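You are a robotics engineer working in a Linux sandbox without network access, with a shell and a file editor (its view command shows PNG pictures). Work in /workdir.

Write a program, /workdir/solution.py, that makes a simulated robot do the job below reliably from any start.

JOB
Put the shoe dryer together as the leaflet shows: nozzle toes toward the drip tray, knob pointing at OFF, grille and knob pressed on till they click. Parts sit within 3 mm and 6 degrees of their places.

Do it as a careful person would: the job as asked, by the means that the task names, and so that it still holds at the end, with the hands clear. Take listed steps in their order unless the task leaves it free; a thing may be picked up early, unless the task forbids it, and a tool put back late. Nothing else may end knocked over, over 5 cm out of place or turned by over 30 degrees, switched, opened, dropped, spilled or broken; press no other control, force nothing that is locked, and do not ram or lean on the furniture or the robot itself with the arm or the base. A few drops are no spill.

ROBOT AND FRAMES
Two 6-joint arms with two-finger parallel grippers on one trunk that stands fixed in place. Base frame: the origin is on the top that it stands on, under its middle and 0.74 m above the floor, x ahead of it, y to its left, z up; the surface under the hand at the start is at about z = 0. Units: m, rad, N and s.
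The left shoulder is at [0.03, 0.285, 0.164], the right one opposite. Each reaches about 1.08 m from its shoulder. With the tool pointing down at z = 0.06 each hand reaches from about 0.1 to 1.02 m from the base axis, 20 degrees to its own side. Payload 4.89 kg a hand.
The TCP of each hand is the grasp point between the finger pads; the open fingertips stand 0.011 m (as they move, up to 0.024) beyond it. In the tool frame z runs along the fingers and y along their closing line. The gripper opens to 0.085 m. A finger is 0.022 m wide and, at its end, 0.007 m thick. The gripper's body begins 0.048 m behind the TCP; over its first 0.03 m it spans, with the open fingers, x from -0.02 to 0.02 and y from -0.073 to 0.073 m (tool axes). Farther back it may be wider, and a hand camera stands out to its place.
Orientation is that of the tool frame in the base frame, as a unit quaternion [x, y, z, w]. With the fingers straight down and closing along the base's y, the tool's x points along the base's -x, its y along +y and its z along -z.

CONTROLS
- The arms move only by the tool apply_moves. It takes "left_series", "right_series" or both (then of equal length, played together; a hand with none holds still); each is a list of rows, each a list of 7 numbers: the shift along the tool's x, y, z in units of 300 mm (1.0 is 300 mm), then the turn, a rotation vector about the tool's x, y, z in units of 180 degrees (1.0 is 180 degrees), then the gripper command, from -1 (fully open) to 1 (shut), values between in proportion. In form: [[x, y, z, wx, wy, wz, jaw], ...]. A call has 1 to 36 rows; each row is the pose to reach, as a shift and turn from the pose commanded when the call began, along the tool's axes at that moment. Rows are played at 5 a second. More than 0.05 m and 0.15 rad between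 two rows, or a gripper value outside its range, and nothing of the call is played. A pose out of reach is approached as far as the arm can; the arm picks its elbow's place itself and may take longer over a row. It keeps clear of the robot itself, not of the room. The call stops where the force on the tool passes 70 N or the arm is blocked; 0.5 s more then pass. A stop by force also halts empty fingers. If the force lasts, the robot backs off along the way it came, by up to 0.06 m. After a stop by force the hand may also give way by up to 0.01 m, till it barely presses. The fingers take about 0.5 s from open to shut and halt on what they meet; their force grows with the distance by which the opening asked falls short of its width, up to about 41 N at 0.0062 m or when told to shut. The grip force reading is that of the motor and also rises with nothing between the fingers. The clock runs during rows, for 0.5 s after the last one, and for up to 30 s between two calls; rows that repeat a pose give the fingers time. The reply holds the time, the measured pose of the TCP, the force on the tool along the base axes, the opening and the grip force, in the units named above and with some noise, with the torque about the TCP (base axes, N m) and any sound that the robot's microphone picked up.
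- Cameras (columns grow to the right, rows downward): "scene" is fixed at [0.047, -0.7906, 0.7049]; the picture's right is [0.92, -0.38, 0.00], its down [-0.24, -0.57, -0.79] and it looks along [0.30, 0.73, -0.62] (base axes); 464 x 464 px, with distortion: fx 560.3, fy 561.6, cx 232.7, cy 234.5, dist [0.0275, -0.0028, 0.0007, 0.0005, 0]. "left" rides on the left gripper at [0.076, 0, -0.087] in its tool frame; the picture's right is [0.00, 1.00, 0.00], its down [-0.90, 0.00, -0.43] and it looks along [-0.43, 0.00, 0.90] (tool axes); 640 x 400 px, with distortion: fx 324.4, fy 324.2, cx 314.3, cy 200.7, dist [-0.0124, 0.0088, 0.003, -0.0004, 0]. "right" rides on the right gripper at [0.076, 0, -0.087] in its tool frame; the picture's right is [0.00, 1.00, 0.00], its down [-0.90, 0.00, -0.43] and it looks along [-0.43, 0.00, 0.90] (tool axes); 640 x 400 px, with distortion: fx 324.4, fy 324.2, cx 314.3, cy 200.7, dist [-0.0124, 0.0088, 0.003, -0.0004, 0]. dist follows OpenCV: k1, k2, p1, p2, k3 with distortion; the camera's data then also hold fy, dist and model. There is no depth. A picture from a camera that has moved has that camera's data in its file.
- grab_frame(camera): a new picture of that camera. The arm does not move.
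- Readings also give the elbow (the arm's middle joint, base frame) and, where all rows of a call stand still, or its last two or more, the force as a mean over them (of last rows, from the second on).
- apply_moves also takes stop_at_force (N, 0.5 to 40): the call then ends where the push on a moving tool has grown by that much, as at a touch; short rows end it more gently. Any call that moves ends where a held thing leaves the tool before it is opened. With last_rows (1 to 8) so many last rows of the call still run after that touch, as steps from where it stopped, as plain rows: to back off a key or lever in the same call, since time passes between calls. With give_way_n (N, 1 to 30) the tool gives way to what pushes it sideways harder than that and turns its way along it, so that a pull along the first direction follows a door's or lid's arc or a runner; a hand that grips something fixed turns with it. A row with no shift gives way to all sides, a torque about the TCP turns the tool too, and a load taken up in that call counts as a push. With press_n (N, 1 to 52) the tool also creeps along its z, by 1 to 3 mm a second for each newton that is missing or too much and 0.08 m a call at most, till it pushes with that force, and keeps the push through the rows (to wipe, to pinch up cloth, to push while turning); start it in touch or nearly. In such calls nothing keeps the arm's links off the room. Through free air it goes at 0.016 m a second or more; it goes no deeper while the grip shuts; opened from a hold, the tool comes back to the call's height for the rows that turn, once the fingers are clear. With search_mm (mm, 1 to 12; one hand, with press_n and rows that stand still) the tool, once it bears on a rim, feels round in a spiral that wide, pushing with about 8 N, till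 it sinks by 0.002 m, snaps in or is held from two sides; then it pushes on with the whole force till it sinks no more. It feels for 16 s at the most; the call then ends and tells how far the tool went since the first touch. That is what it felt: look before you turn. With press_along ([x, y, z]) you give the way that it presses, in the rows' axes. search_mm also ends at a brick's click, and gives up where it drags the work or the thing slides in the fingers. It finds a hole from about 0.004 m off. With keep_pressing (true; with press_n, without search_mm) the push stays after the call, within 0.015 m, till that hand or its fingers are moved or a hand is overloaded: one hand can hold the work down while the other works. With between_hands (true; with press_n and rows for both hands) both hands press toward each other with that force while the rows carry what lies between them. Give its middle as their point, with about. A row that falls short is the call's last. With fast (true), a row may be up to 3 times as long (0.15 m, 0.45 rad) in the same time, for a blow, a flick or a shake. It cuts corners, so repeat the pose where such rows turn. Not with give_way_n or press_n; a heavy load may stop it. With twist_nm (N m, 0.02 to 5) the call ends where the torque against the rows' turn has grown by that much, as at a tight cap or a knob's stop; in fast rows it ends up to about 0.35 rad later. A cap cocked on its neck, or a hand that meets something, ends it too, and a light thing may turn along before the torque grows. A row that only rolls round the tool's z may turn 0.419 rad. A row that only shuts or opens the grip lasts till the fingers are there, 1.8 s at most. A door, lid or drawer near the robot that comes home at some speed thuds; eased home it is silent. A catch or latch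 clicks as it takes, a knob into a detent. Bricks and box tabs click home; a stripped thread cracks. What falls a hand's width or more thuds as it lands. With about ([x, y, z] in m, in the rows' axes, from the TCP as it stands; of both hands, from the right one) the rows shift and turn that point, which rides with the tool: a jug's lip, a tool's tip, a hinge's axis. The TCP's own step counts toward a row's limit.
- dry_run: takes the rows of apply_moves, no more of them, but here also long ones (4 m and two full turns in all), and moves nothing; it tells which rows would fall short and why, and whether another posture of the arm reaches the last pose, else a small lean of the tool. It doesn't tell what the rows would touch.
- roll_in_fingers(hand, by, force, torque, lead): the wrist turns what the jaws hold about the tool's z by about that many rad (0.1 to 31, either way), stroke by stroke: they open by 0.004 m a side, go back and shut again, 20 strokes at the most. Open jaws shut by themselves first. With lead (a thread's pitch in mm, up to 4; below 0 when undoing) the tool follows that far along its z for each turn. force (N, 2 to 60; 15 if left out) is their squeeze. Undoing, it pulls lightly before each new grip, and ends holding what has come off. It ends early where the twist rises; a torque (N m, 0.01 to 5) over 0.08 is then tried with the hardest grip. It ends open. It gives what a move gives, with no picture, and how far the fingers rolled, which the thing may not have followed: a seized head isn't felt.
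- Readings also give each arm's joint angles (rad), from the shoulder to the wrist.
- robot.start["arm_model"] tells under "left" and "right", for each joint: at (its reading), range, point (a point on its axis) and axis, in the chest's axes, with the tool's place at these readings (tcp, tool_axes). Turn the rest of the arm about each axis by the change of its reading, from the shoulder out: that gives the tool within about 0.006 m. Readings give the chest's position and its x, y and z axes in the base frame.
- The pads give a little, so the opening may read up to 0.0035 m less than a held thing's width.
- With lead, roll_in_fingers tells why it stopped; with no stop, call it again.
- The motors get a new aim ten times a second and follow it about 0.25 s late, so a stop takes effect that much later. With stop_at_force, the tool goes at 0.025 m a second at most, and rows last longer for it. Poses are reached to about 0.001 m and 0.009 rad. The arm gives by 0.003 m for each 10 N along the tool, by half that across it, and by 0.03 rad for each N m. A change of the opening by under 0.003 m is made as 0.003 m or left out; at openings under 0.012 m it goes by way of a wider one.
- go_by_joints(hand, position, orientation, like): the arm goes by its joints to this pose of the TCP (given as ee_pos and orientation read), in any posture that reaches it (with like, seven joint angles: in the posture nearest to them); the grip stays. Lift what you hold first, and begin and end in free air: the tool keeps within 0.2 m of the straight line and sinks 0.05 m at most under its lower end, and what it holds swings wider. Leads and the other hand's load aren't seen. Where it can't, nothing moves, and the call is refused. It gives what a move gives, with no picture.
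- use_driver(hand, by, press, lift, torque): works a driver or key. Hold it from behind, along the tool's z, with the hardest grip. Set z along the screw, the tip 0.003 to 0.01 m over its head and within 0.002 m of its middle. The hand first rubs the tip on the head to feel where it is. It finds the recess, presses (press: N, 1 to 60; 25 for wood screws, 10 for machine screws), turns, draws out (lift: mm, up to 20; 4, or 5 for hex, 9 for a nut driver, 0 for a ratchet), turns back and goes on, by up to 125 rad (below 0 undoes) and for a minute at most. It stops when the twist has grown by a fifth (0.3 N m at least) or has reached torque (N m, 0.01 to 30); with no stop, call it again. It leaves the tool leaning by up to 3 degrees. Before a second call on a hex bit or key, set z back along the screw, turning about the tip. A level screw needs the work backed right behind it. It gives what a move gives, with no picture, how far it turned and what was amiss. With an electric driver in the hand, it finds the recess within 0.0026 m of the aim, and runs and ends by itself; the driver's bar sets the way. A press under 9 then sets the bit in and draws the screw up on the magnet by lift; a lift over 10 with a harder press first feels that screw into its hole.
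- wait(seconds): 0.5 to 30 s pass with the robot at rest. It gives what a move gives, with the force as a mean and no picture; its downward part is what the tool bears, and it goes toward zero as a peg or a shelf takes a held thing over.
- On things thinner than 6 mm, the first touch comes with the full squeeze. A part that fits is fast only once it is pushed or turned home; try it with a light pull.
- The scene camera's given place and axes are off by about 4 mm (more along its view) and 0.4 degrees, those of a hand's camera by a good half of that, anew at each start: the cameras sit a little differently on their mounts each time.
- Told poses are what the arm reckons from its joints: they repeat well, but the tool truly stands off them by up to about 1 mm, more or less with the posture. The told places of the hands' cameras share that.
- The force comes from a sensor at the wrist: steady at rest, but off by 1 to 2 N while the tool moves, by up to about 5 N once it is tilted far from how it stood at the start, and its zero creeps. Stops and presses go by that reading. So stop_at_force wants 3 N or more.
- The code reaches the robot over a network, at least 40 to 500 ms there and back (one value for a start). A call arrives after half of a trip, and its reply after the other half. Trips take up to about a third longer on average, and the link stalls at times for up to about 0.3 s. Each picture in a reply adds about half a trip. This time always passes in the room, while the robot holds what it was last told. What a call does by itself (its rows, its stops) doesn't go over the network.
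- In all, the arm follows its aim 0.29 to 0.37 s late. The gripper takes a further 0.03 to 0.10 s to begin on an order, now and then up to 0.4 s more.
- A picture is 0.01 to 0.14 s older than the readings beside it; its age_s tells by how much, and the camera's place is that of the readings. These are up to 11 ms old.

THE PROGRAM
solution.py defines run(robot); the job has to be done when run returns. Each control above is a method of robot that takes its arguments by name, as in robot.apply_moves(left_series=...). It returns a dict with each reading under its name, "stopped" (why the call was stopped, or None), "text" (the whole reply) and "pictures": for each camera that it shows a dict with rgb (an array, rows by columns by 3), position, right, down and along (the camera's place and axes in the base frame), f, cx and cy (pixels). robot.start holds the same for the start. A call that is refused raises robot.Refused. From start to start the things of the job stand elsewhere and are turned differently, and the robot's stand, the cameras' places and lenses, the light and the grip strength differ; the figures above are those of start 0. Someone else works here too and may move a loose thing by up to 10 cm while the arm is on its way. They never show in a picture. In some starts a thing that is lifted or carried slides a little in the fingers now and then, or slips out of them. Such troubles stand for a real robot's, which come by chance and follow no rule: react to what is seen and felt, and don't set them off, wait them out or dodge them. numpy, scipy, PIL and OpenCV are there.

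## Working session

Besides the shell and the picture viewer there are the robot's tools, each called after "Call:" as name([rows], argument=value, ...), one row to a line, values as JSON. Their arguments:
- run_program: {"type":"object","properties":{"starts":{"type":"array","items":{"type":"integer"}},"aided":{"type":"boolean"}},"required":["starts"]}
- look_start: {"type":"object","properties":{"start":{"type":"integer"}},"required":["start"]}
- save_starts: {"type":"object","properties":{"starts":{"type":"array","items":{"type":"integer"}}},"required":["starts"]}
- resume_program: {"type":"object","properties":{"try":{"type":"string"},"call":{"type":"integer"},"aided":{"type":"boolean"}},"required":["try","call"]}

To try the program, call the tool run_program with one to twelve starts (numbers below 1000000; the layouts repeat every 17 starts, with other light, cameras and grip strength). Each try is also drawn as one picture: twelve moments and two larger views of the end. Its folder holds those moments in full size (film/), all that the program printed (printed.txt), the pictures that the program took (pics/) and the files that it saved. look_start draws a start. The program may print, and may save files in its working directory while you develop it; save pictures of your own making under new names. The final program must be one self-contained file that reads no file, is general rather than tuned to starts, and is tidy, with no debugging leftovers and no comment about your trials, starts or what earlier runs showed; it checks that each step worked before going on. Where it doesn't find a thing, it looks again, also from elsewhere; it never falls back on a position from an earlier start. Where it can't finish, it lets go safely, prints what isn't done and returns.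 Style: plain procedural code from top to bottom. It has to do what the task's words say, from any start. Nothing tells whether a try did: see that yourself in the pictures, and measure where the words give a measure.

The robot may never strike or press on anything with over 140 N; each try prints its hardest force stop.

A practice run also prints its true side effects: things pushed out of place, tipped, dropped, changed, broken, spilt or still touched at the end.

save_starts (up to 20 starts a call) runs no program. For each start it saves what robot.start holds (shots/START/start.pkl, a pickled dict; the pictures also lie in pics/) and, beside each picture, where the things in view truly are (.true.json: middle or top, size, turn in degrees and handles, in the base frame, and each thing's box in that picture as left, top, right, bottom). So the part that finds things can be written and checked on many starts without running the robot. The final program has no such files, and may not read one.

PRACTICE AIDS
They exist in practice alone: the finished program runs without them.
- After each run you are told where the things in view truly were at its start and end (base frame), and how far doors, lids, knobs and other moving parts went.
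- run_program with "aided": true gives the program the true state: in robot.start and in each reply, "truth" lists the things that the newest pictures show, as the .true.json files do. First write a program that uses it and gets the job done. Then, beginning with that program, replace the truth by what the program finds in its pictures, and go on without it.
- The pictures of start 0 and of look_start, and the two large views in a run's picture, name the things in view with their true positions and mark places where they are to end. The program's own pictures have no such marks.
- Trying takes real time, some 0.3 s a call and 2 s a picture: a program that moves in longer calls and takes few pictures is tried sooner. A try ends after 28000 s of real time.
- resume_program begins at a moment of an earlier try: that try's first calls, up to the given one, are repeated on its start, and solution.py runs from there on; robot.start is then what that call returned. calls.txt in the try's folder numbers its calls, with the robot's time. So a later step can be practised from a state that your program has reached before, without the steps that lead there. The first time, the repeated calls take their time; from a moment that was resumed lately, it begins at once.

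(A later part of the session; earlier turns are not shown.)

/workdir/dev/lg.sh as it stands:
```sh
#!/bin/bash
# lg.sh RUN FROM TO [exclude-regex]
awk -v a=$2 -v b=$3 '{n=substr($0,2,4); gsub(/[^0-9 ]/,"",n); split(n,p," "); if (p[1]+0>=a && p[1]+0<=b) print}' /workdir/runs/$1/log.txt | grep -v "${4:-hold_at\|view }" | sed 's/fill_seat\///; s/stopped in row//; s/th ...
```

Call:
run_program(starts=[50,76,77,78,79,80,81,82,83,84,85,86], aided=true)

```text
start 50: the program ran to its end; ended at 824 s after 394 calls; force stops 0; side effects: none; picture: runs/026_start50/film.png
truly, at the start (base frame, m): dryer body middle [0.387, 0.062, 0.04], turned -89.0 degrees; fan wheel middle [0.16, -0.035, 0.014], turned 122.0 degrees; charcoal filter middle [0.204, 0.162, 0.027], turned 95.0 degrees; drip tray middle [0.245, 0.421, 0.011], turned -100.0 degrees; air tube middle [0.349, 0.373, 0.048], turned 138.0 degrees; air tube middle [0.031, 0.158, 0.048], turned 163.0 degrees; air tube middle [0.437, 0.49, 0.048], turned 23.0 degrees; air tube middle [0.327, 0.466, 0.048], turned 10.0 degrees; shoe nozzle middle [0.364, -0.165, 0.049], turned 110.0 degrees; shoe nozzle middle [0.516, -0.209, 0.049], turned 14.0 degrees; fan grille middle [0.112, -0.177, 0.012], turned 18.0 degrees; timer knob middle [0.253, -0.338, 0.01], turned -164.0 degrees; dryer leaflet middle [0.61, 0.075, 0.133], turned -91.0 degrees
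truly, at the end (base frame, m): dryer body middle [0.387, 0.062, 0.04], turned -89.0 degrees; fan wheel middle [0.417, 0.063, 0.036], turned 148.0 degrees; charcoal filter middle [0.417, 0.132, 0.049], turned 91.0 degrees; drip tray middle [0.329, 0.062, 0.025], turned -89.0 degrees; air tube middle [0.419, -0.057, 0.108], turned 91.0 degrees; air tube middle [0.416, 0.183, 0.183], turned -89.0 degrees; air tube middle [0.419, -0.057, 0.183], turned -89.0 degrees; air tube middle [0.416, 0.183, 0.108], turned -89.0 degrees; shoe nozzle middle [0.405, -0.058, 0.259], turned -89.0 degrees; shoe nozzle middle [0.401, 0.183, 0.259], turned -89.0 degrees; fan grille middle [0.417, 0.063, 0.066], turned 73.0 degrees; timer knob middle [0.408, -0.007, 0.07], turned -89.0 degrees; dryer leaflet middle [0.61, 0.075, 0.133], turned -91.0 degrees
[258] the knob is not in the fingers
[824] The shoe dryer is put together.
pecks {'filter': 1, 'wheel': 1, 'knob': 1, 'grille': 1, 'tray': 1, 'tube': 4, 'nozzle': 2} views 97 calls 394 real 921 cpu 66

start 76: the program ran to its end; ended at 766 s after 339 calls; force stops 0; side effects: none; picture: runs/026_start76/film.png
truly, at the start (base frame, m): dryer body middle [0.269, -0.003, 0.04], turned 166.0 degrees; fan wheel middle [0.222, -0.198, 0.014], turned 166.0 degrees; charcoal filter middle [0.356, 0.337, 0.027], turned -26.0 degrees; drip tray middle [0.266, 0.36, 0.011], turned -97.0 degrees; air tube middle [0.359, 0.249, 0.048], turned 41.0 degrees; air tube middle [0.369, 0.417, 0.048], turned -73.0 degrees; air tube middle [0.134, 0.233, 0.048], turned 86.0 degrees; air tube middle [0.425, 0.199, 0.048], turned -5.0 degrees; shoe nozzle middle [0.369, -0.193, 0.049], turned 96.0 degrees; shoe nozzle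 middle [0.387, -0.299, 0.049], turned -108.0 degrees; fan grille middle [0.109, -0.277, 0.012], turned 148.0 degrees; timer knob middle [0.454, -0.377, 0.01], turned 114.0 degrees; dryer leaflet middle [0.599, -0.016, 0.133], turned -90.0 degrees
truly, at the end (base frame, m): dryer body middle [0.269, -0.003, 0.04], turned 166.0 degrees; fan wheel middle [0.262, -0.032, 0.036], turned -179.0 degrees; charcoal filter middle [0.33, -0.049, 0.049], turned 166.0 degrees; drip tray middle [0.284, 0.054, 0.025], turned 166.0 degrees; air tube middle [0.378, -0.061, 0.108], turned -14.0 degrees; air tube middle [0.145, -0.004, 0.108], turned 167.0 degrees; air tube middle [0.378, -0.061, 0.183], turned 166.0 degrees; air tube middle [0.145, -0.004, 0.183], turned -13.0 degrees; shoe nozzle middle [0.381, -0.047, 0.259], turned 167.0 degrees; shoe nozzle middle [0.148, 0.01, 0.259], turned 167.0 degrees; fan grille middle [0.262, -0.032, 0.066], turned 163.0 degrees; timer knob middle [0.196, -0.006, 0.07], turned 167.0 degrees
[766] The shoe dryer is put together.
pecks {'filter': 1, 'wheel': 1, 'knob': 1, 'grille': 1, 'tray': 1, 'tube': 4, 'nozzle': 3} views 82 calls 339 real 875 cpu 48

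start 77: the program ran to its end; ended at 754 s after 376 calls; force stops 0; side effects: none; picture: runs/026_start77/film.png
truly, at the start (base frame, m): dryer body middle [0.25, 0.051, 0.04], turned -92.0 degrees; fan wheel middle [-0.025, -0.131, 0.014], turned 0.0 degrees; charcoal filter middle [0.025, 0.202, 0.027], turned 76.0 degrees; drip tray middle [0.184, 0.375, 0.011], turned -90.0 degrees; air tube middle [0.312, 0.299, 0.048], turned -156.0 degrees; air tube middle [0.448, 0.334, 0.048], turned -101.0 degrees; air tube middle [0.436, 0.419, 0.048], turned 144.0 degrees; shoe nozzle middle [0.287, -0.189, 0.049], turned 37.0 degrees; shoe nozzle middle [0.434, -0.303, 0.049], turned 40.0 degrees; fan grille middle [0.199, -0.317, 0.012], turned -31.0 degrees; timer knob middle [0.293, -0.308, 0.01], turned -41.0 degrees; dryer leaflet middle [0.509, 0.046, 0.133], turned -104.0 degrees
truly, at the end (base frame, m): dryer body middle [0.25, 0.051, 0.04], turned -92.0 degrees; fan wheel middle [0.28, 0.05, 0.036], turned -36.0 degrees; charcoal filter middle [0.282, 0.12, 0.049], turned -91.0 degrees; drip tray middle [0.191, 0.053, 0.025], turned 88.0 degrees; air tube middle [0.283, 0.17, 0.183], turned 89.0 degrees; air tube middle [0.276, -0.07, 0.183], turned -92.0 degrees; air tube middle [0.283, 0.17, 0.108], turned -91.0 degrees; air tube middle [0.276, -0.07, 0.108], turned 89.0 degrees; shoe nozzle middle [0.269, 0.17, 0.259], turned -91.0 degrees; shoe nozzle middle [0.262, -0.07, 0.259], turned -92.0 degrees; fan grille middle [0.28, 0.05, 0.066], turned -20.0 degrees; timer knob middle [0.268, -0.02, 0.07], turned -91.0 degrees; dryer leaflet middle [0.509, 0.046, 0.133], turned -104.0 degrees
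[332] the grille is not in the fingers
[753] The shoe dryer is put together.
pecks {'filter': 1, 'wheel': 1, 'knob': 1, 'grille': 1, 'tray': 1, 'tube': 4, 'nozzle': 2} views 92 calls 376 real 844 cpu 44

start 78: the program ran to its end; ended at 701 s after 368 calls; force stops 0; side effects: none; picture: runs/026_start78/film.png
truly, at the start (base frame, m): dryer body middle [0.31, -0.045, 0.04], turned -93.0 degrees; fan wheel middle [0.136, -0.205, 0.014], turned -94.0 degrees; charcoal filter middle [0.473, 0.161, 0.027], turned -19.0 degrees; drip tray middle [0.131, 0.266, 0.011], turned 1.0 degrees; air tube middle [0.457, 0.034, 0.048], turned -138.0 degrees; air tube middle [0.13, -0.049, 0.048], turned 166.0 degrees; air tube middle [0.162, 0.115, 0.048], turned -26.0 degrees; air tube middle [0.379, 0.356, 0.048], turned -54.0 degrees; shoe nozzle middle [0.416, -0.287, 0.049], turned -140.0 degrees; shoe nozzle middle [0.339, -0.414, 0.049], turned -40.0 degrees; fan grille middle [0.199, -0.34, 0.012], turned 33.0 degrees; timer knob middle [0.403, -0.511, 0.01], turned -134.0 degrees; dryer leaflet middle [0.617, -0.076, 0.133], turned -89.0 degrees
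truly, at the end (base frame, m): dryer body middle [0.31, -0.045, 0.04], turned -93.0 degrees; fan wheel middle [0.34, -0.047, 0.036], turned -74.0 degrees; charcoal filter middle [0.343, 0.023, 0.049], turned -93.0 degrees; drip tray middle [0.251, -0.042, 0.025], turned -93.0 degrees; air tube middle [0.346, 0.073, 0.108], turned -93.0 degrees; air tube middle [0.346, 0.073, 0.183], turned -93.0 degrees; air tube middle [0.334, -0.166, 0.108], turned -93.0 degrees; air tube middle [0.333, -0.166, 0.183], turned -93.0 degrees; shoe nozzle middle [0.32, -0.165, 0.259], turned -94.0 degrees; shoe nozzle middle [0.332, 0.074, 0.259], turned -93.0 degrees; fan grille middle [0.34, -0.047, 0.066], turned 58.0 degrees; timer knob middle [0.326, -0.116, 0.07], turned -93.0 degrees
[596] the nozzle has swung in the fingers
[701] The shoe dryer is put together.
pecks {'filter': 2, 'wheel': 1, 'knob': 1, 'grille': 1, 'tray': 3, 'tube': 4, 'nozzle': 2} views 87 calls 368 real 845 cpu 52

start 79: the program ran to its end; ended at 717 s after 381 calls; force stops 0; side effects: none; picture: runs/026_start79/film.png
truly, at the start (base frame, m): dryer body middle [0.282, -0.066, 0.04], turned 90.0 degrees; fan wheel middle [0.165, -0.506, 0.014], turned -42.0 degrees; charcoal filter middle [0.059, 0.257, 0.027], turned -1.0 degrees; drip tray middle [0.233, 0.263, 0.011], turned -90.0 degrees; air tube middle [0.442, 0.342, 0.048], turned 157.0 degrees; air tube middle [0.137, 0.12, 0.048], turned -57.0 degrees; air tube middle [0.442, -0.013, 0.048], turned -5.0 degrees; air tube middle [0.382, 0.25, 0.048], turned -35.0 degrees; shoe nozzle middle [0.368, -0.284, 0.049], turned -66.0 degrees; shoe nozzle middle [0.489, -0.332, 0.049], turned -172.0 degrees; fan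 grille middle [0.18, -0.355, 0.012], turned -11.0 degrees; timer knob middle [0.277, -0.382, 0.01], turned 30.0 degrees; dryer leaflet middle [0.616, -0.036, 0.133], turned -91.0 degrees
truly, at the end (base frame, m): dryer body middle [0.282, -0.066, 0.04], turned 90.0 degrees; fan wheel middle [0.252, -0.066, 0.036], turned 12.0 degrees; charcoal filter middle [0.252, -0.136, 0.049], turned -90.0 degrees; drip tray middle [0.341, -0.066, 0.025], turned -90.0 degrees; air tube middle [0.251, -0.186, 0.183], turned 90.0 degrees; air tube middle [0.251, -0.186, 0.108], turned -90.0 degrees; air tube middle [0.252, 0.054, 0.108], turned -90.0 degrees; air tube middle [0.252, 0.054, 0.183], turned -90.0 degrees; shoe nozzle middle [0.265, -0.187, 0.259], turned 89.0 degrees; shoe nozzle middle [0.267, 0.054, 0.259], turned 89.0 degrees; fan grille middle [0.252, -0.066, 0.066], turned -39.0 degrees; timer knob middle [0.262, 0.004, 0.07], turned 90.0 degrees
[299] no way to the grille
[717] The shoe dryer is put together.
pecks {'filter': 1, 'wheel': 1, 'knob': 1, 'grille': 1, 'tray': 1, 'tube': 4, 'nozzle': 2} views 89 calls 381 real 820 cpu 47

start 80: the program ran to its end; ended at 1083 s after 447 calls; force stops 0; side effects: none; picture: runs/026_start80/film.png
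truly, at the start (base frame, m): dryer body middle [0.272, 0.085, 0.04], turned -89.0 degrees; fan wheel middle [0.082, -0.091, 0.014], turned -163.0 degrees; charcoal filter middle [0.144, 0.242, 0.007], turned 75.0 degrees; drip tray middle [0.216, 0.401, 0.011], turned -95.0 degrees; air tube middle [0.056, 0.182, 0.048], turned 88.0 degrees; air tube middle [0.331, 0.516, 0.048], turned 169.0 degrees; air tube middle [0.413, 0.095, 0.048], turned -74.0 degrees; air tube middle [0.405, 0.334, 0.048], turned 29.0 degrees; shoe nozzle middle [0.319, -0.292, 0.049], turned 135.0 degrees; fan grille middle [0.15, -0.282, 0.012], turned 139.0 degrees; timer knob middle [0.414, -0.31, 0.01], turned -62.0 degrees; dryer leaflet middle [0.565, 0.114, 0.133], turned -91.0 degrees
truly, at the end (base frame, m): dryer body middle [0.272, 0.085, 0.04], turned -89.0 degrees; fan wheel middle [0.302, 0.085, 0.036], turned 106.0 degrees; charcoal filter middle [0.3, 0.155, 0.049], turned -88.0 degrees; drip tray middle [0.213, 0.084, 0.025], turned 91.0 degrees; air tube middle [0.299, 0.205, 0.183], turned 91.0 degrees; air tube middle [0.304, -0.035, 0.183], turned 91.0 degrees; air tube middle [0.305, -0.035, 0.108], turned -89.0 degrees; air tube middle [0.299, 0.205, 0.108], turned 91.0 degrees; shoe nozzle middle [0.28, 0.205, 0.266], turned -89.0 degrees; shoe nozzle middle [0.29, -0.035, 0.259], turned -89.0 degrees; fan grille middle [0.302, 0.085, 0.066], turned 164.0 degrees; timer knob middle [0.293, 0.015, 0.07], turned -89.0 degrees; dryer leaflet middle [0.565, 0.114, 0.133], turned -91.0 degrees
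[324] the filter is not in the fingers
[1036] the nozzle is not seen in its seat
[1083] The shoe dryer is put together.
pecks {'filter': 1, 'wheel': 1, 'knob': 1, 'grille': 1, 'tray': 1, 'tube': 4, 'nozzle': 2} views 107 calls 447 real 1084 cpu 66

start 81: the program ran to its end; ended at 640 s after 340 calls; force stops 0; side effects: none; picture: runs/026_start81/film.png
truly, at the start (base frame, m): dryer body middle [0.303, 0.053, 0.04], turned -90.0 degrees; charcoal filter middle [0.49, 0.371, 0.027], turned 102.0 degrees; drip tray middle [0.238, 0.417, 0.011], turned -100.0 degrees; air tube middle [0.438, 0.03, 0.048], turned -170.0 degrees; air tube middle [0.445, 0.289, 0.048], turned 100.0 degrees; shoe nozzle middle [0.426, -0.198, 0.049], turned 50.0 degrees; shoe nozzle middle [0.389, -0.386, 0.049], turned 88.0 degrees; fan grille middle [0.259, -0.184, 0.012], turned -80.0 degrees; timer knob middle [0.248, -0.389, 0.01], turned -110.0 degrees; dryer leaflet middle [0.589, 0.016, 0.133], turned -91.0 degrees
truly, at the end (base frame, m): dryer body middle [0.303, 0.053, 0.04], turned -90.0 degrees; fan wheel middle [0.333, 0.053, 0.036], turned 52.0 degrees; charcoal filter middle [0.334, 0.123, 0.049], turned 90.0 degrees; drip tray middle [0.244, 0.053, 0.025], turned 90.0 degrees; air tube middle [0.333, -0.067, 0.183], turned -90.0 degrees; air tube middle [0.333, 0.173, 0.108], turned -90.0 degrees; air tube middle [0.333, -0.067, 0.108], turned 90.0 degrees; air tube middle [0.333, 0.173, 0.183], turned 90.0 degrees; shoe nozzle middle [0.319, 0.173, 0.259], turned -89.0 degrees; shoe nozzle middle [0.319, -0.067, 0.259], turned -90.0 degrees; fan grille middle [0.333, 0.053, 0.066], turned -52.0 degrees; timer knob middle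 [0.323, -0.017, 0.07], turned -89.0 degrees; dryer leaflet middle [0.589, 0.016, 0.133], turned -91.0 degrees
[640] The shoe dryer is put together.
pecks {'filter': 1, 'wheel': 1, 'knob': 1, 'grille': 1, 'tray': 1, 'tube': 4, 'nozzle': 2} views 85 calls 340 real 814 cpu 64

start 82: the program ran to its end; ended at 712 s after 358 calls; force stops 0; side effects: none; picture: runs/026_start82/film.png
truly, at the start (base frame, m): dryer body middle [0.32, -0.059, 0.04], turned -89.0 degrees; fan wheel middle [0.137, -0.127, 0.014], turned -87.0 degrees; charcoal filter middle [0.319, 0.175, 0.027], turned -166.0 degrees; drip tray middle [0.197, 0.286, 0.011], turned -98.0 degrees; air tube middle [0.143, 0.106, 0.048], turned 78.0 degrees; air tube middle [0.448, 0.183, 0.048], turned 113.0 degrees; air tube middle [0.297, 0.366, 0.048], turned 42.0 degrees; air tube middle [0.465, 0.022, 0.048], turned 58.0 degrees; shoe nozzle middle [0.379, -0.283, 0.049], turned 163.0 degrees; shoe nozzle middle [0.471, -0.394, 0.049], turned 50.0 degrees; fan grille middle [0.195, -0.365, 0.012], turned -99.0 degrees; timer knob middle [0.26, -0.456, 0.01], turned -64.0 degrees; dryer leaflet middle [0.617, -0.037, 0.133], turned -88.0 degrees
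truly, at the end (base frame, m): dryer body middle [0.32, -0.059, 0.04], turned -89.0 degrees; fan wheel middle [0.35, -0.058, 0.036], turned -59.0 degrees; charcoal filter middle [0.349, 0.012, 0.049], turned 91.0 degrees; drip tray middle [0.261, -0.06, 0.025], turned -88.0 degrees; air tube middle [0.354, -0.178, 0.183], turned 92.0 degrees; air tube middle [0.347, 0.062, 0.108], turned 91.0 degrees; air tube middle [0.347, 0.062, 0.183], turned -89.0 degrees; air tube middle [0.353, -0.178, 0.108], turned 91.0 degrees; shoe nozzle middle [0.333, 0.061, 0.259], turned -89.0 degrees; shoe nozzle middle [0.34, -0.179, 0.259], turned -88.0 degrees; fan grille middle [0.35, -0.058, 0.066], turned -37.0 degrees; timer knob middle [0.342, -0.129, 0.07], turned -89.0 degrees
[712] The shoe dryer is put together.
pecks {'filter': 1, 'wheel': 1, 'knob': 1, 'grille': 1, 'tray': 1, 'tube': 4, 'nozzle': 2} views 87 calls 358 real 843 cpu 51

start 83: the program ran to its end; ended at 797 s after 379 calls; force stops 0; side effects: none; picture: runs/026_start83/film.png
truly, at the start (base frame, m): dryer body middle [0.301, -0.016, 0.04], turned -91.0 degrees; fan wheel middle [0.147, -0.198, 0.014], turned 17.0 degrees; charcoal filter middle [0.399, 0.199, 0.027], turned 17.0 degrees; drip tray middle [0.189, 0.334, 0.011], turned 99.0 degrees; air tube middle [0.469, -0.038, 0.048], turned -82.0 degrees; air tube middle [0.363, 0.302, 0.048], turned 60.0 degrees; air tube middle [0.477, 0.077, 0.048], turned -24.0 degrees; air tube middle [0.322, 0.407, 0.048], turned -97.0 degrees; shoe nozzle middle [0.49, -0.257, 0.049], turned -180.0 degrees; shoe nozzle middle [0.37, -0.335, 0.049], turned -81.0 degrees; fan grille middle [0.147, -0.305, 0.012], turned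 17.0 degrees; timer knob middle [0.311, -0.41, 0.01], turned 50.0 degrees; dryer leaflet middle [0.618, 0.023, 0.133], turned -89.0 degrees
truly, at the end (base frame, m): dryer body middle [0.301, -0.016, 0.04], turned -91.0 degrees; fan wheel middle [0.331, -0.017, 0.036], turned 49.0 degrees; charcoal filter middle [0.332, 0.053, 0.049], turned 89.0 degrees; drip tray middle [0.242, -0.014, 0.025], turned 89.0 degrees; air tube middle [0.329, -0.137, 0.108], turned -91.0 degrees; air tube middle [0.329, -0.137, 0.183], turned 89.0 degrees; air tube middle [0.334, 0.103, 0.108], turned -91.0 degrees; air tube middle [0.334, 0.103, 0.183], turned -91.0 degrees; shoe nozzle middle [0.315, -0.137, 0.259], turned -92.0 degrees; shoe nozzle middle [0.32, 0.103, 0.259], turned -90.0 degrees; fan grille middle [0.331, -0.017, 0.066], turned -23.0 degrees; timer knob middle [0.32, -0.086, 0.07], turned -91.0 degrees; dryer leaflet middle [0.618, 0.023, 0.133], turned -89.0 degrees
[302] no way to the grille
[309] no way to the grille
[317] no way to the grille
[330] no way to the grille
[797] The shoe dryer is put together.
pecks {'filter': 12, 'wheel': 1, 'knob': 1, 'grille': 1, 'tray': 1, 'tube': 4, 'nozzle': 2} views 87 calls 379 real 908 cpu 66

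start 84: the program ran to its end; ended at 760 s after 419 calls; force stops 0; side effects: none; picture: runs/026_start84/film.png
truly, at the start (base frame, m): dryer body middle [0.387, 0.062, 0.04], turned -89.0 degrees; fan wheel middle [0.16, -0.035, 0.014], turned 122.0 degrees; charcoal filter middle [0.204, 0.162, 0.027], turned 95.0 degrees; drip tray middle [0.245, 0.421, 0.011], turned -100.0 degrees; air tube middle [0.348, 0.373, 0.048], turned 138.0 degrees; air tube middle [0.031, 0.158, 0.048], turned 163.0 degrees; air tube middle [0.437, 0.49, 0.048], turned 23.0 degrees; air tube middle [0.327, 0.466, 0.048], turned 10.0 degrees; shoe nozzle middle [0.364, -0.165, 0.049], turned 110.0 degrees; shoe nozzle middle [0.516, -0.209, 0.049], turned 14.0 degrees; fan grille middle [0.112, -0.177, 0.012], turned 18.0 degrees; timer knob middle [0.253, -0.338, 0.01], turned -164.0 degrees; dryer leaflet middle [0.61, 0.075, 0.133], turned -91.0 degrees
truly, at the end (base frame, m): dryer body middle [0.387, 0.062, 0.04], turned -89.0 degrees; fan wheel middle [0.418, 0.063, 0.036], turned 158.0 degrees; charcoal filter middle [0.416, 0.133, 0.049], turned 91.0 degrees; drip tray middle [0.329, 0.062, 0.025], turned -89.0 degrees; air tube middle [0.419, -0.057, 0.108], turned 91.0 degrees; air tube middle [0.415, 0.183, 0.183], turned -89.0 degrees; air tube middle [0.419, -0.057, 0.183], turned -89.0 degrees; air tube middle [0.415, 0.183, 0.108], turned -89.0 degrees; shoe nozzle middle [0.405, -0.057, 0.259], turned -90.0 degrees; shoe nozzle middle [0.401, 0.182, 0.259], turned -88.0 degrees; fan grille middle [0.417, 0.063, 0.066], turned 49.0 degrees; timer knob middle [0.408, -0.007, 0.07], turned -89.0 degrees; dryer leaflet middle [0.61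, 0.075, 0.133], turned -91.0 degrees
[209] the knob is not in the fingers
[501] the tube is not in the fingers
[760] The shoe dryer is put together.
pecks {'filter': 1, 'wheel': 1, 'knob': 1, 'grille': 1, 'tray': 1, 'tube': 4, 'nozzle': 2} views 103 calls 419 real 900 cpu 60

start 85: the program ran to its end; ended at 876 s after 371 calls; force stops 0; side effects: none; picture: runs/026_start85/film.png
truly, at the start (base frame, m): dryer body middle [0.316, -0.023, 0.04], turned -87.0 degrees; fan wheel middle [0.053, -0.206, 0.014], turned 81.0 degrees; charcoal filter middle [0.459, 0.239, 0.027], turned 162.0 degrees; drip tray middle [0.409, 0.37, 0.011], turned 1.0 degrees; air tube middle [0.07, 0.117, 0.048], turned -124.0 degrees; air tube middle [0.353, 0.224, 0.048], turned -170.0 degrees; air tube middle [0.47, -0.117, 0.048], turned 15.0 degrees; air tube middle [0.164, 0.084, 0.048], turned -147.0 degrees; shoe nozzle middle [0.47, -0.211, 0.049], turned 27.0 degrees; shoe nozzle middle [0.414, -0.324, 0.049], turned -156.0 degrees; fan grille middle [0.205, -0.334, 0.012], turned -172.0 degrees; timer knob middle [0.441, -0.432, 0.01], turned -141.0 degrees; dryer leaflet middle [0.617, -0.047, 0.133], turned -90.0 degrees
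truly, at the end (base frame, m): dryer body middle [0.316, -0.023, 0.04], turned -87.0 degrees; fan wheel middle [0.346, -0.021, 0.036], turned 113.0 degrees; charcoal filter middle [0.343, 0.048, 0.049], turned 93.0 degrees; drip tray middle [0.257, -0.025, 0.025], turned 93.0 degrees; air tube middle [0.34, 0.098, 0.183], turned -87.0 degrees; air tube middle [0.351, -0.141, 0.183], turned -87.0 degrees; air tube middle [0.352, -0.141, 0.108], turned -87.0 degrees; air tube middle [0.34, 0.098, 0.108], turned 93.0 degrees; shoe nozzle middle [0.337, -0.142, 0.259], turned -87.0 degrees; shoe nozzle middle [0.326, 0.098, 0.259], turned -87.0 degrees; fan grille middle [0.346, -0.021, 0.066], turned -143.0 degrees; timer knob middle [0.339, -0.092, 0.07], turned -88.0 degrees
[450] the tray is not seen in its seat
[875] The shoe dryer is put together.
pecks {'filter': 1, 'wheel': 1, 'knob': 1, 'grille': 1, 'tray': 1, 'tube': 4, 'nozzle': 2} views 90 calls 371 real 989 cpu 63

start 86: the program ran to its end; ended at 2071 s after 811 calls; force stops 0; side effects: none; picture: runs/026_start86/film.png
truly, at the start (base frame, m): dryer body middle [0.283, 0.043, 0.04], turned -88.0 degrees; fan wheel middle [0.097, -0.133, 0.014], turned 9.0 degrees; charcoal filter middle [0.177, 0.339, 0.027], turned 3.0 degrees; drip tray middle [0.29, 0.404, 0.011], turned -68.0 degrees; air tube middle [0.459, 0.058, 0.048], turned -26.0 degrees; air tube middle [0.455, 0.24, 0.048], turned -24.0 degrees; air tube middle [0.479, -0.102, 0.048], turned 149.0 degrees; air tube middle [0.452, 0.397, 0.048], turned -168.0 degrees; shoe nozzle middle [0.397, -0.197, 0.049], turned 136.0 degrees; shoe nozzle middle [0.36, -0.345, 0.049], turned -37.0 degrees; fan grille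 middle [0.127, -0.254, 0.012], turned -125.0 degrees; timer knob middle [0.2, -0.381, 0.01], turned -4.0 degrees; dryer leaflet middle [0.617, 0.053, 0.133], turned -90.0 degrees
truly, at the end (base frame, m): dryer body middle [0.283, 0.043, 0.04], turned -88.0 degrees; fan wheel middle [0.314, 0.044, 0.036], turned 4.0 degrees; charcoal filter middle [0.311, 0.114, 0.049], turned -88.0 degrees; drip tray middle [0.224, 0.042, 0.025], turned -88.0 degrees; air tube middle [0.31, 0.163, 0.108], turned -88.0 degrees; air tube middle [0.316, -0.077, 0.183], turned -89.0 degrees; air tube middle [0.316, -0.077, 0.108], turned 91.0 degrees; air tube middle [0.31, 0.163, 0.183], turned 91.0 degrees; shoe nozzle middle [0.302, -0.077, 0.259], turned -89.0 degrees; shoe nozzle middle [0.139, -0.323, 0.029], turned 106.0 degrees; fan grille middle [0.313, 0.044, 0.066], turned -89.0 degrees; timer knob middle [0.305, -0.027, 0.07], turned -88.0 degrees; dryer leaflet middle [0.617, 0.053, 0.133], turned -90.0 degrees
[348] the tray is not seen in its seat
[589] the right arm was stopped on its way: stopped in row 20 (right hand): the held thing left the tool; the commanded pose is now the measured one
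[589] the nozzle is not in the fingers
[891] the right arm was stopped on its way: stopped in row 16 (right hand): the held thing left the tool; the commanded pose is now the measured one
[891] the nozzle is not in the fingers
[962] the nozzle is not in the fingers
[1292] no nozzle is within reach
[1416] the right arm fell short of its aim
[1496] the right arm fell short of its aim
[1757] no nozzle is within reach
[2057] no nozzle is within reach
[2071] Not done: nozzle
pecks {'filter': 1, 'wheel': 1, 'knob': 1, 'grille': 1, 'tray': 1, 'tube': 4, 'nozzle': 1} views 259 calls 811 real 2201 cpu 631
```

```bash
cd /workdir; grep -n "SEAT 9\|SEAT 10" runs/026_start80/log.txt; W=170 bash dev/lg.sh 026_start80 385 447 "follow\|look_around\|thing " | cut -c1-175 | tail -62
```

```text
548:[379  926.6] SEAT 9 nozzle
582:[404  983.6] SEAT 10 nozzle
[398 970.0] r insert/hold_at/glide 2 [293.9,-35.7,305.5] F [0.1,-0.1,-0.8] T [0.02,0.01,0.01] w 0.0413 
[399 973.9] r insert/feel_in/glide 13 {'saf': 3.5} [294.3,-35.6,282.0] F [0.4,-0.3,0.0] T [0.03,0.03,0.01] w 0.0413 STOP 13 
[400 975.9] r insert/feel_in/press 4 {'press_n': 6} [294.5,-35.5,282.0] F [0.24,-0.71,5.45] T [-0.09,0.17,0.01] w 0.0413 
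[401 978.0] r insert/feel_in/press 5 {'press_n': 15} [294.5,-35.5,281.9] F [0.13,-0.45,13.51] T [-0.16,0.16,0.02] w 0.0413 
[402 980.6] r let_go/set_jaws 2 [294.4,-35.6,281.9] F [0.24,-0.17,-0.57] T [0.04,0.02,0.0] w 0.0532 
[403 983.6] r let_go 9 [294.3,-35.4,395.3] F [0.0,0.1,-1.0] T [0.0,-0.01,-0.01] w 0.0532 
[404 983.6] view 95 right fill_seat age 0.028
[404 983.6] body [0.04,-0.16,-0.0] [0.0,0.0,-0.01] sup 0.86 seen 0.66 [302.2,84.1,-0.0] yaw -88.8 tilt 0.0 TRUE [302.0,86.0,0.0] yaw -89.0 tilt 0
[404 983.6] at seat nozzle 9 True sup 0.94 seen 1.00 worth 0.94 [119.7,-0.2,210.0] yaw -0.5 tilt 0.1 TRUE [304.0,-35.0,210.0] yaw -89.0 tilt 0
[404 983.6] SEAT 10 nozzle
[404 983.6] take nozzle [223.1,-143.3,-0.0] yaw -86.6 tilt 0.0 right tilt 0 width 0.041 open 0.065 score 0.0301 goal [299.7,204.1,210.0] yaw -88.8 tilt 0.0
[405 986.2] r take/come_over/set_jaws 2 [294.3,-35.4,395.2] F [0.08,-0.19,-1.23] T [0.0,-0.01,-0.02] w 0.0655 
[408 989.6] view 96 right take/come_over age 0.044
[409 992.2] r take/come_over/glide 2 [212.8,-144.2,177.0] F [-0.2,-0.3,-0.4] T [0.05,-0.02,0.01] w 0.0653 
[410 997.5] r take 21 {'saf': 6} [213.4,-143.0,75.9] F [0.2,-0.2,-0.7] T [0.04,0.03,0.01] w 0.0653 
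[411 999.0] r take/glide 2 {'saf': 6} [213.6,-143.2,72.0] F [0.0,-0.5,-0.7] T [0.07,-0.01,0.0] w 0.0653 
[412 1000.8] r take/set_jaws 2 [213.6,-143.1,72.3] F [-0.13,-0.43,1.39] T [0.03,0.0,0.01] w 0.0413 
[413 1000.8] view 97 right take/note_grip age 0.039
[413 1000.8] grip [0.06,0.03,-0.0] [0.0,-0.0,0.0] sup 0.95 seen 0.43 [224.1,-142.7,-0.0] yaw -86.9 tilt 0.0 TRUE [223.0,-142.0,0.0] yaw -87.0 tilt 0
[414 1003.3] r take 3 {'saf': 12} [212.9,-143.4,83.6] F [0.1,-0.1,-1.4] T [0.02,0.01,-0.01] w 0.0413 
[415 1005.6] r take/glide 6 [212.9,-143.3,191.8] F [0.4,-0.1,-1.6] T [0.0,0.05,-0.01] w 0.0413 
[419 1014.4] view 98 right insert/sight age 0.033
[419 1014.4] held [-0.19,0.0,-5.77] [-0.0,2.5,0.0] [299.9,204.3,276.8] yaw -88.9 tilt 2.7 TRUE [296.0,204.0,275.0] yaw -89.0 tilt 3
[419 1014.4] body [0.43,0.16,0.0] [-0.0,-0.0,0.0] sup 0.92 seen 0.52 [302.6,84.3,-0.0] yaw -88.8 tilt 0.0 TRUE [302.0,86.0,0.0] yaw -89.0 tilt 0
[419 1014.4] seated tube [-120.1,-0.1,135.0] yaw -180.0 tilt 0.0 sup 0.49 seen 0.56 [299.9,204.4,135.0] yaw 91.2 tilt 0.0 TRUE [299.0,205.0,135.0] yaw 92.0 tilt 0
[420 1018.1] r insert/hold_at/glide 4 [292.5,204.2,310.6] F [0.0,-0.1,-1.6] T [0.01,-0.01,-0.01] w 0.0413 
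[421 1018.1] view 99 right insert/sight age 0.03
[421 1018.1] held [-2.34,-0.0,2.33] [0.0,-6.0,0.0] [297.7,204.3,241.5] yaw -88.9 tilt 5.8 TRUE [297.0,204.0,247.0] yaw -89.0 tilt 2
[421 1018.1] body [-0.0,0.38,0.0] [-0.0,0.0,-0.0] sup 0.93 seen 0.52 [302.6,84.7,-0.0] yaw -88.8 tilt 0.0 TRUE [302.0,86.0,0.0] yaw -89.0 tilt 0
[421 1018.1] seated tube [-120.1,-0.1,135.0] yaw -180.0 tilt 0.0 sup 0.52 seen 0.46 [300.0,204.7,135.0] yaw 91.2 tilt 0.0 TRUE [299.0,205.0,135.0] yaw 92.0 tilt 0
[422 1021.5] r insert/hold_at/glide 4 [287.7,204.4,306.7] F [0.6,-0.1,-0.8] T [0.02,0.07,-0.01] w 0.0413 
[423 1023.0] r insert/hold_at/glide 2 [288.0,204.8,300.9] F [0.2,-0.3,-0.8] T [0.03,0.02,-0.01] w 0.0413 
[424 1026.8] r insert/feel_in/glide 13 {'saf': 3.5} [287.7,205.0,280.0] F [-0.2,0.0,-0.7] T [0.01,0.04,0.0] w 0.0413 STOP 13 
[425 1028.8] r insert/feel_in/press 4 {'press_n': 6} [287.2,205.3,279.7] F [-1.01,-0.77,4.85] T [-0.01,0.05,0.0] w 0.0413 
[426 1030.9] r insert/feel_in/press 5 {'press_n': 15} [287.2,205.1,279.6] F [-2.54,-1.87,13.14] T [-0.05,0.16,0.01] w 0.0413 
[427 1033.4] r let_go/set_jaws 2 [287.2,205.2,279.6] F [0.06,-0.33,-0.38] T [0.02,-0.03,-0.01] w 0.0527 
[428 1036.3] r let_go 9 [287.9,204.6,391.9] F [0.0,-0.3,-0.7] T [0.04,-0.01,-0.01] w 0.0527 
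[429 1036.3] view 100 right fill_seat age 0.025
[429 1036.3] body [-0.36,-0.02,0.0] [-0.0,0.0,0.01] sup 0.81 seen 0.65 [302.2,84.7,-0.0] yaw -88.8 tilt 0.0 TRUE [302.0,86.0,0.0] yaw -89.0 tilt 0
[429 1036.3] at seat nozzle 10 False sup 0.75 seen 1.00 worth 0.75 [-120.4,-0.6,212.6] yaw 1.2 tilt 5.4 TRUE [294.0,205.0,212.0] yaw -89.0 tilt 7
[429 1036.3] ! fill_seat the nozzle is not seen in its seat
[429 1036.3] PRINT the nozzle is not seen in its seat
[429 1036.3] RECOVER
[429 1036.3] INSPECT
[438 1059.2] body [0.01,-0.07,-0.0] [-0.0,-0.0,0.02] sup 0.96 seen 0.56 [302.2,84.6,-0.0] yaw -88.8 tilt 0.0 TRUE [302.0,86.0,0.0] yaw -89.0 tilt 0
[438 1059.2] at seat filter 0 True sup 0.90 seen 0.58 worth 0.90 [-70.4,-0.1,21.7] yaw -179.2 tilt 0.1 TRUE [300.0,155.0,22.0] yaw -88.0 tilt 0
[438 1059.2] at seat knob 2 True sup 0.96 seen 1.00 worth 0.96 [69.7,-10.2,59.6] yaw -1.0 tilt 0.0 TRUE [293.0,15.0,60.0] yaw -89.0 tilt 0
[438 1059.2] at seat grille 3 True sup 0.94 seen 1.00 worth 0.94 [-0.2,-0.0,53.8] yaw 120.1 tilt 0.2 TRUE [302.0,85.0,54.0] yaw 164.0 tilt 0
[438 1059.2] at seat tray 4 True sup 0.98 seen 0.58 worth 0.98 [-0.6,-88.3,13.8] yaw 0.0 tilt 0.1 TRUE [213.0,84.0,14.0] yaw 91.0 tilt 0
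[438 1059.2] at seat nozzle 9 True sup 0.88 seen 1.00 worth 0.88 [120.2,-0.2,209.6] yaw -0.7 tilt 0.2 TRUE [304.0,-35.0,210.0] yaw -89.0 tilt 0
[438 1059.2] at seat nozzle 10 True sup 0.70 seen 1.00 worth 0.70 [-120.6,-0.4,210.2] yaw 0.7 tilt 0.4 TRUE [294.0,205.0,212.0] yaw -89.0 tilt 7
[438 1059.2] INSPECT
[445 1074.1] body [-0.09,-0.03,-0.0] [-0.0,-0.0,0.01] sup 0.95 seen 0.56 [302.2,84.5,-0.0] yaw -88.8 tilt 0.0 TRUE [302.0,86.0,0.0] yaw -89.0 tilt 0
[445 1074.1] at seat filter 0 True sup 0.95 seen 0.59 worth 0.95 [-70.1,-0.2,21.9] yaw -178.9 tilt 0.0 TRUE [300.0,155.0,22.0] yaw -88.0 tilt 0
[445 1074.1] at seat knob 2 True sup 0.94 seen 1.00 worth 0.94 [69.8,-10.2,59.8] yaw -0.7 tilt 0.0 TRUE [293.0,15.0,60.0] yaw -89.0 tilt 0
[445 1074.1] at seat grille 3 True sup 0.95 seen 1.00 worth 0.95 [-0.2,0.1,53.8] yaw 120.2 tilt 0.2 TRUE [302.0,85.0,54.0] yaw 164.0 tilt 0
[445 1074.1] at seat tray 4 True sup 0.99 seen 0.58 worth 0.99 [-0.7,-88.4,13.7] yaw -0.0 tilt 0.2 TRUE [213.0,84.0,14.0] yaw 91.0 tilt 0
[445 1074.1] at seat nozzle 9 True sup 0.84 seen 1.00 worth 0.84 [120.1,-0.3,209.8] yaw -0.8 tilt 0.1 TRUE [304.0,-35.0,210.0] yaw -89.0 tilt 0
[445 1074.1] at seat nozzle 10 True sup 0.71 seen 1.00 worth 0.71 [-120.5,-0.3,210.0] yaw 0.6 tilt 0.3 TRUE [294.0,205.0,212.0] yaw -89.0 tilt 7
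[445 1074.1] LEAVE
[447 1083.1] PRINT The shoe dryer is put together.
[447 1083.1] walls 0.6880000000000001 0.6880000000000002 0.48100000000000004
```

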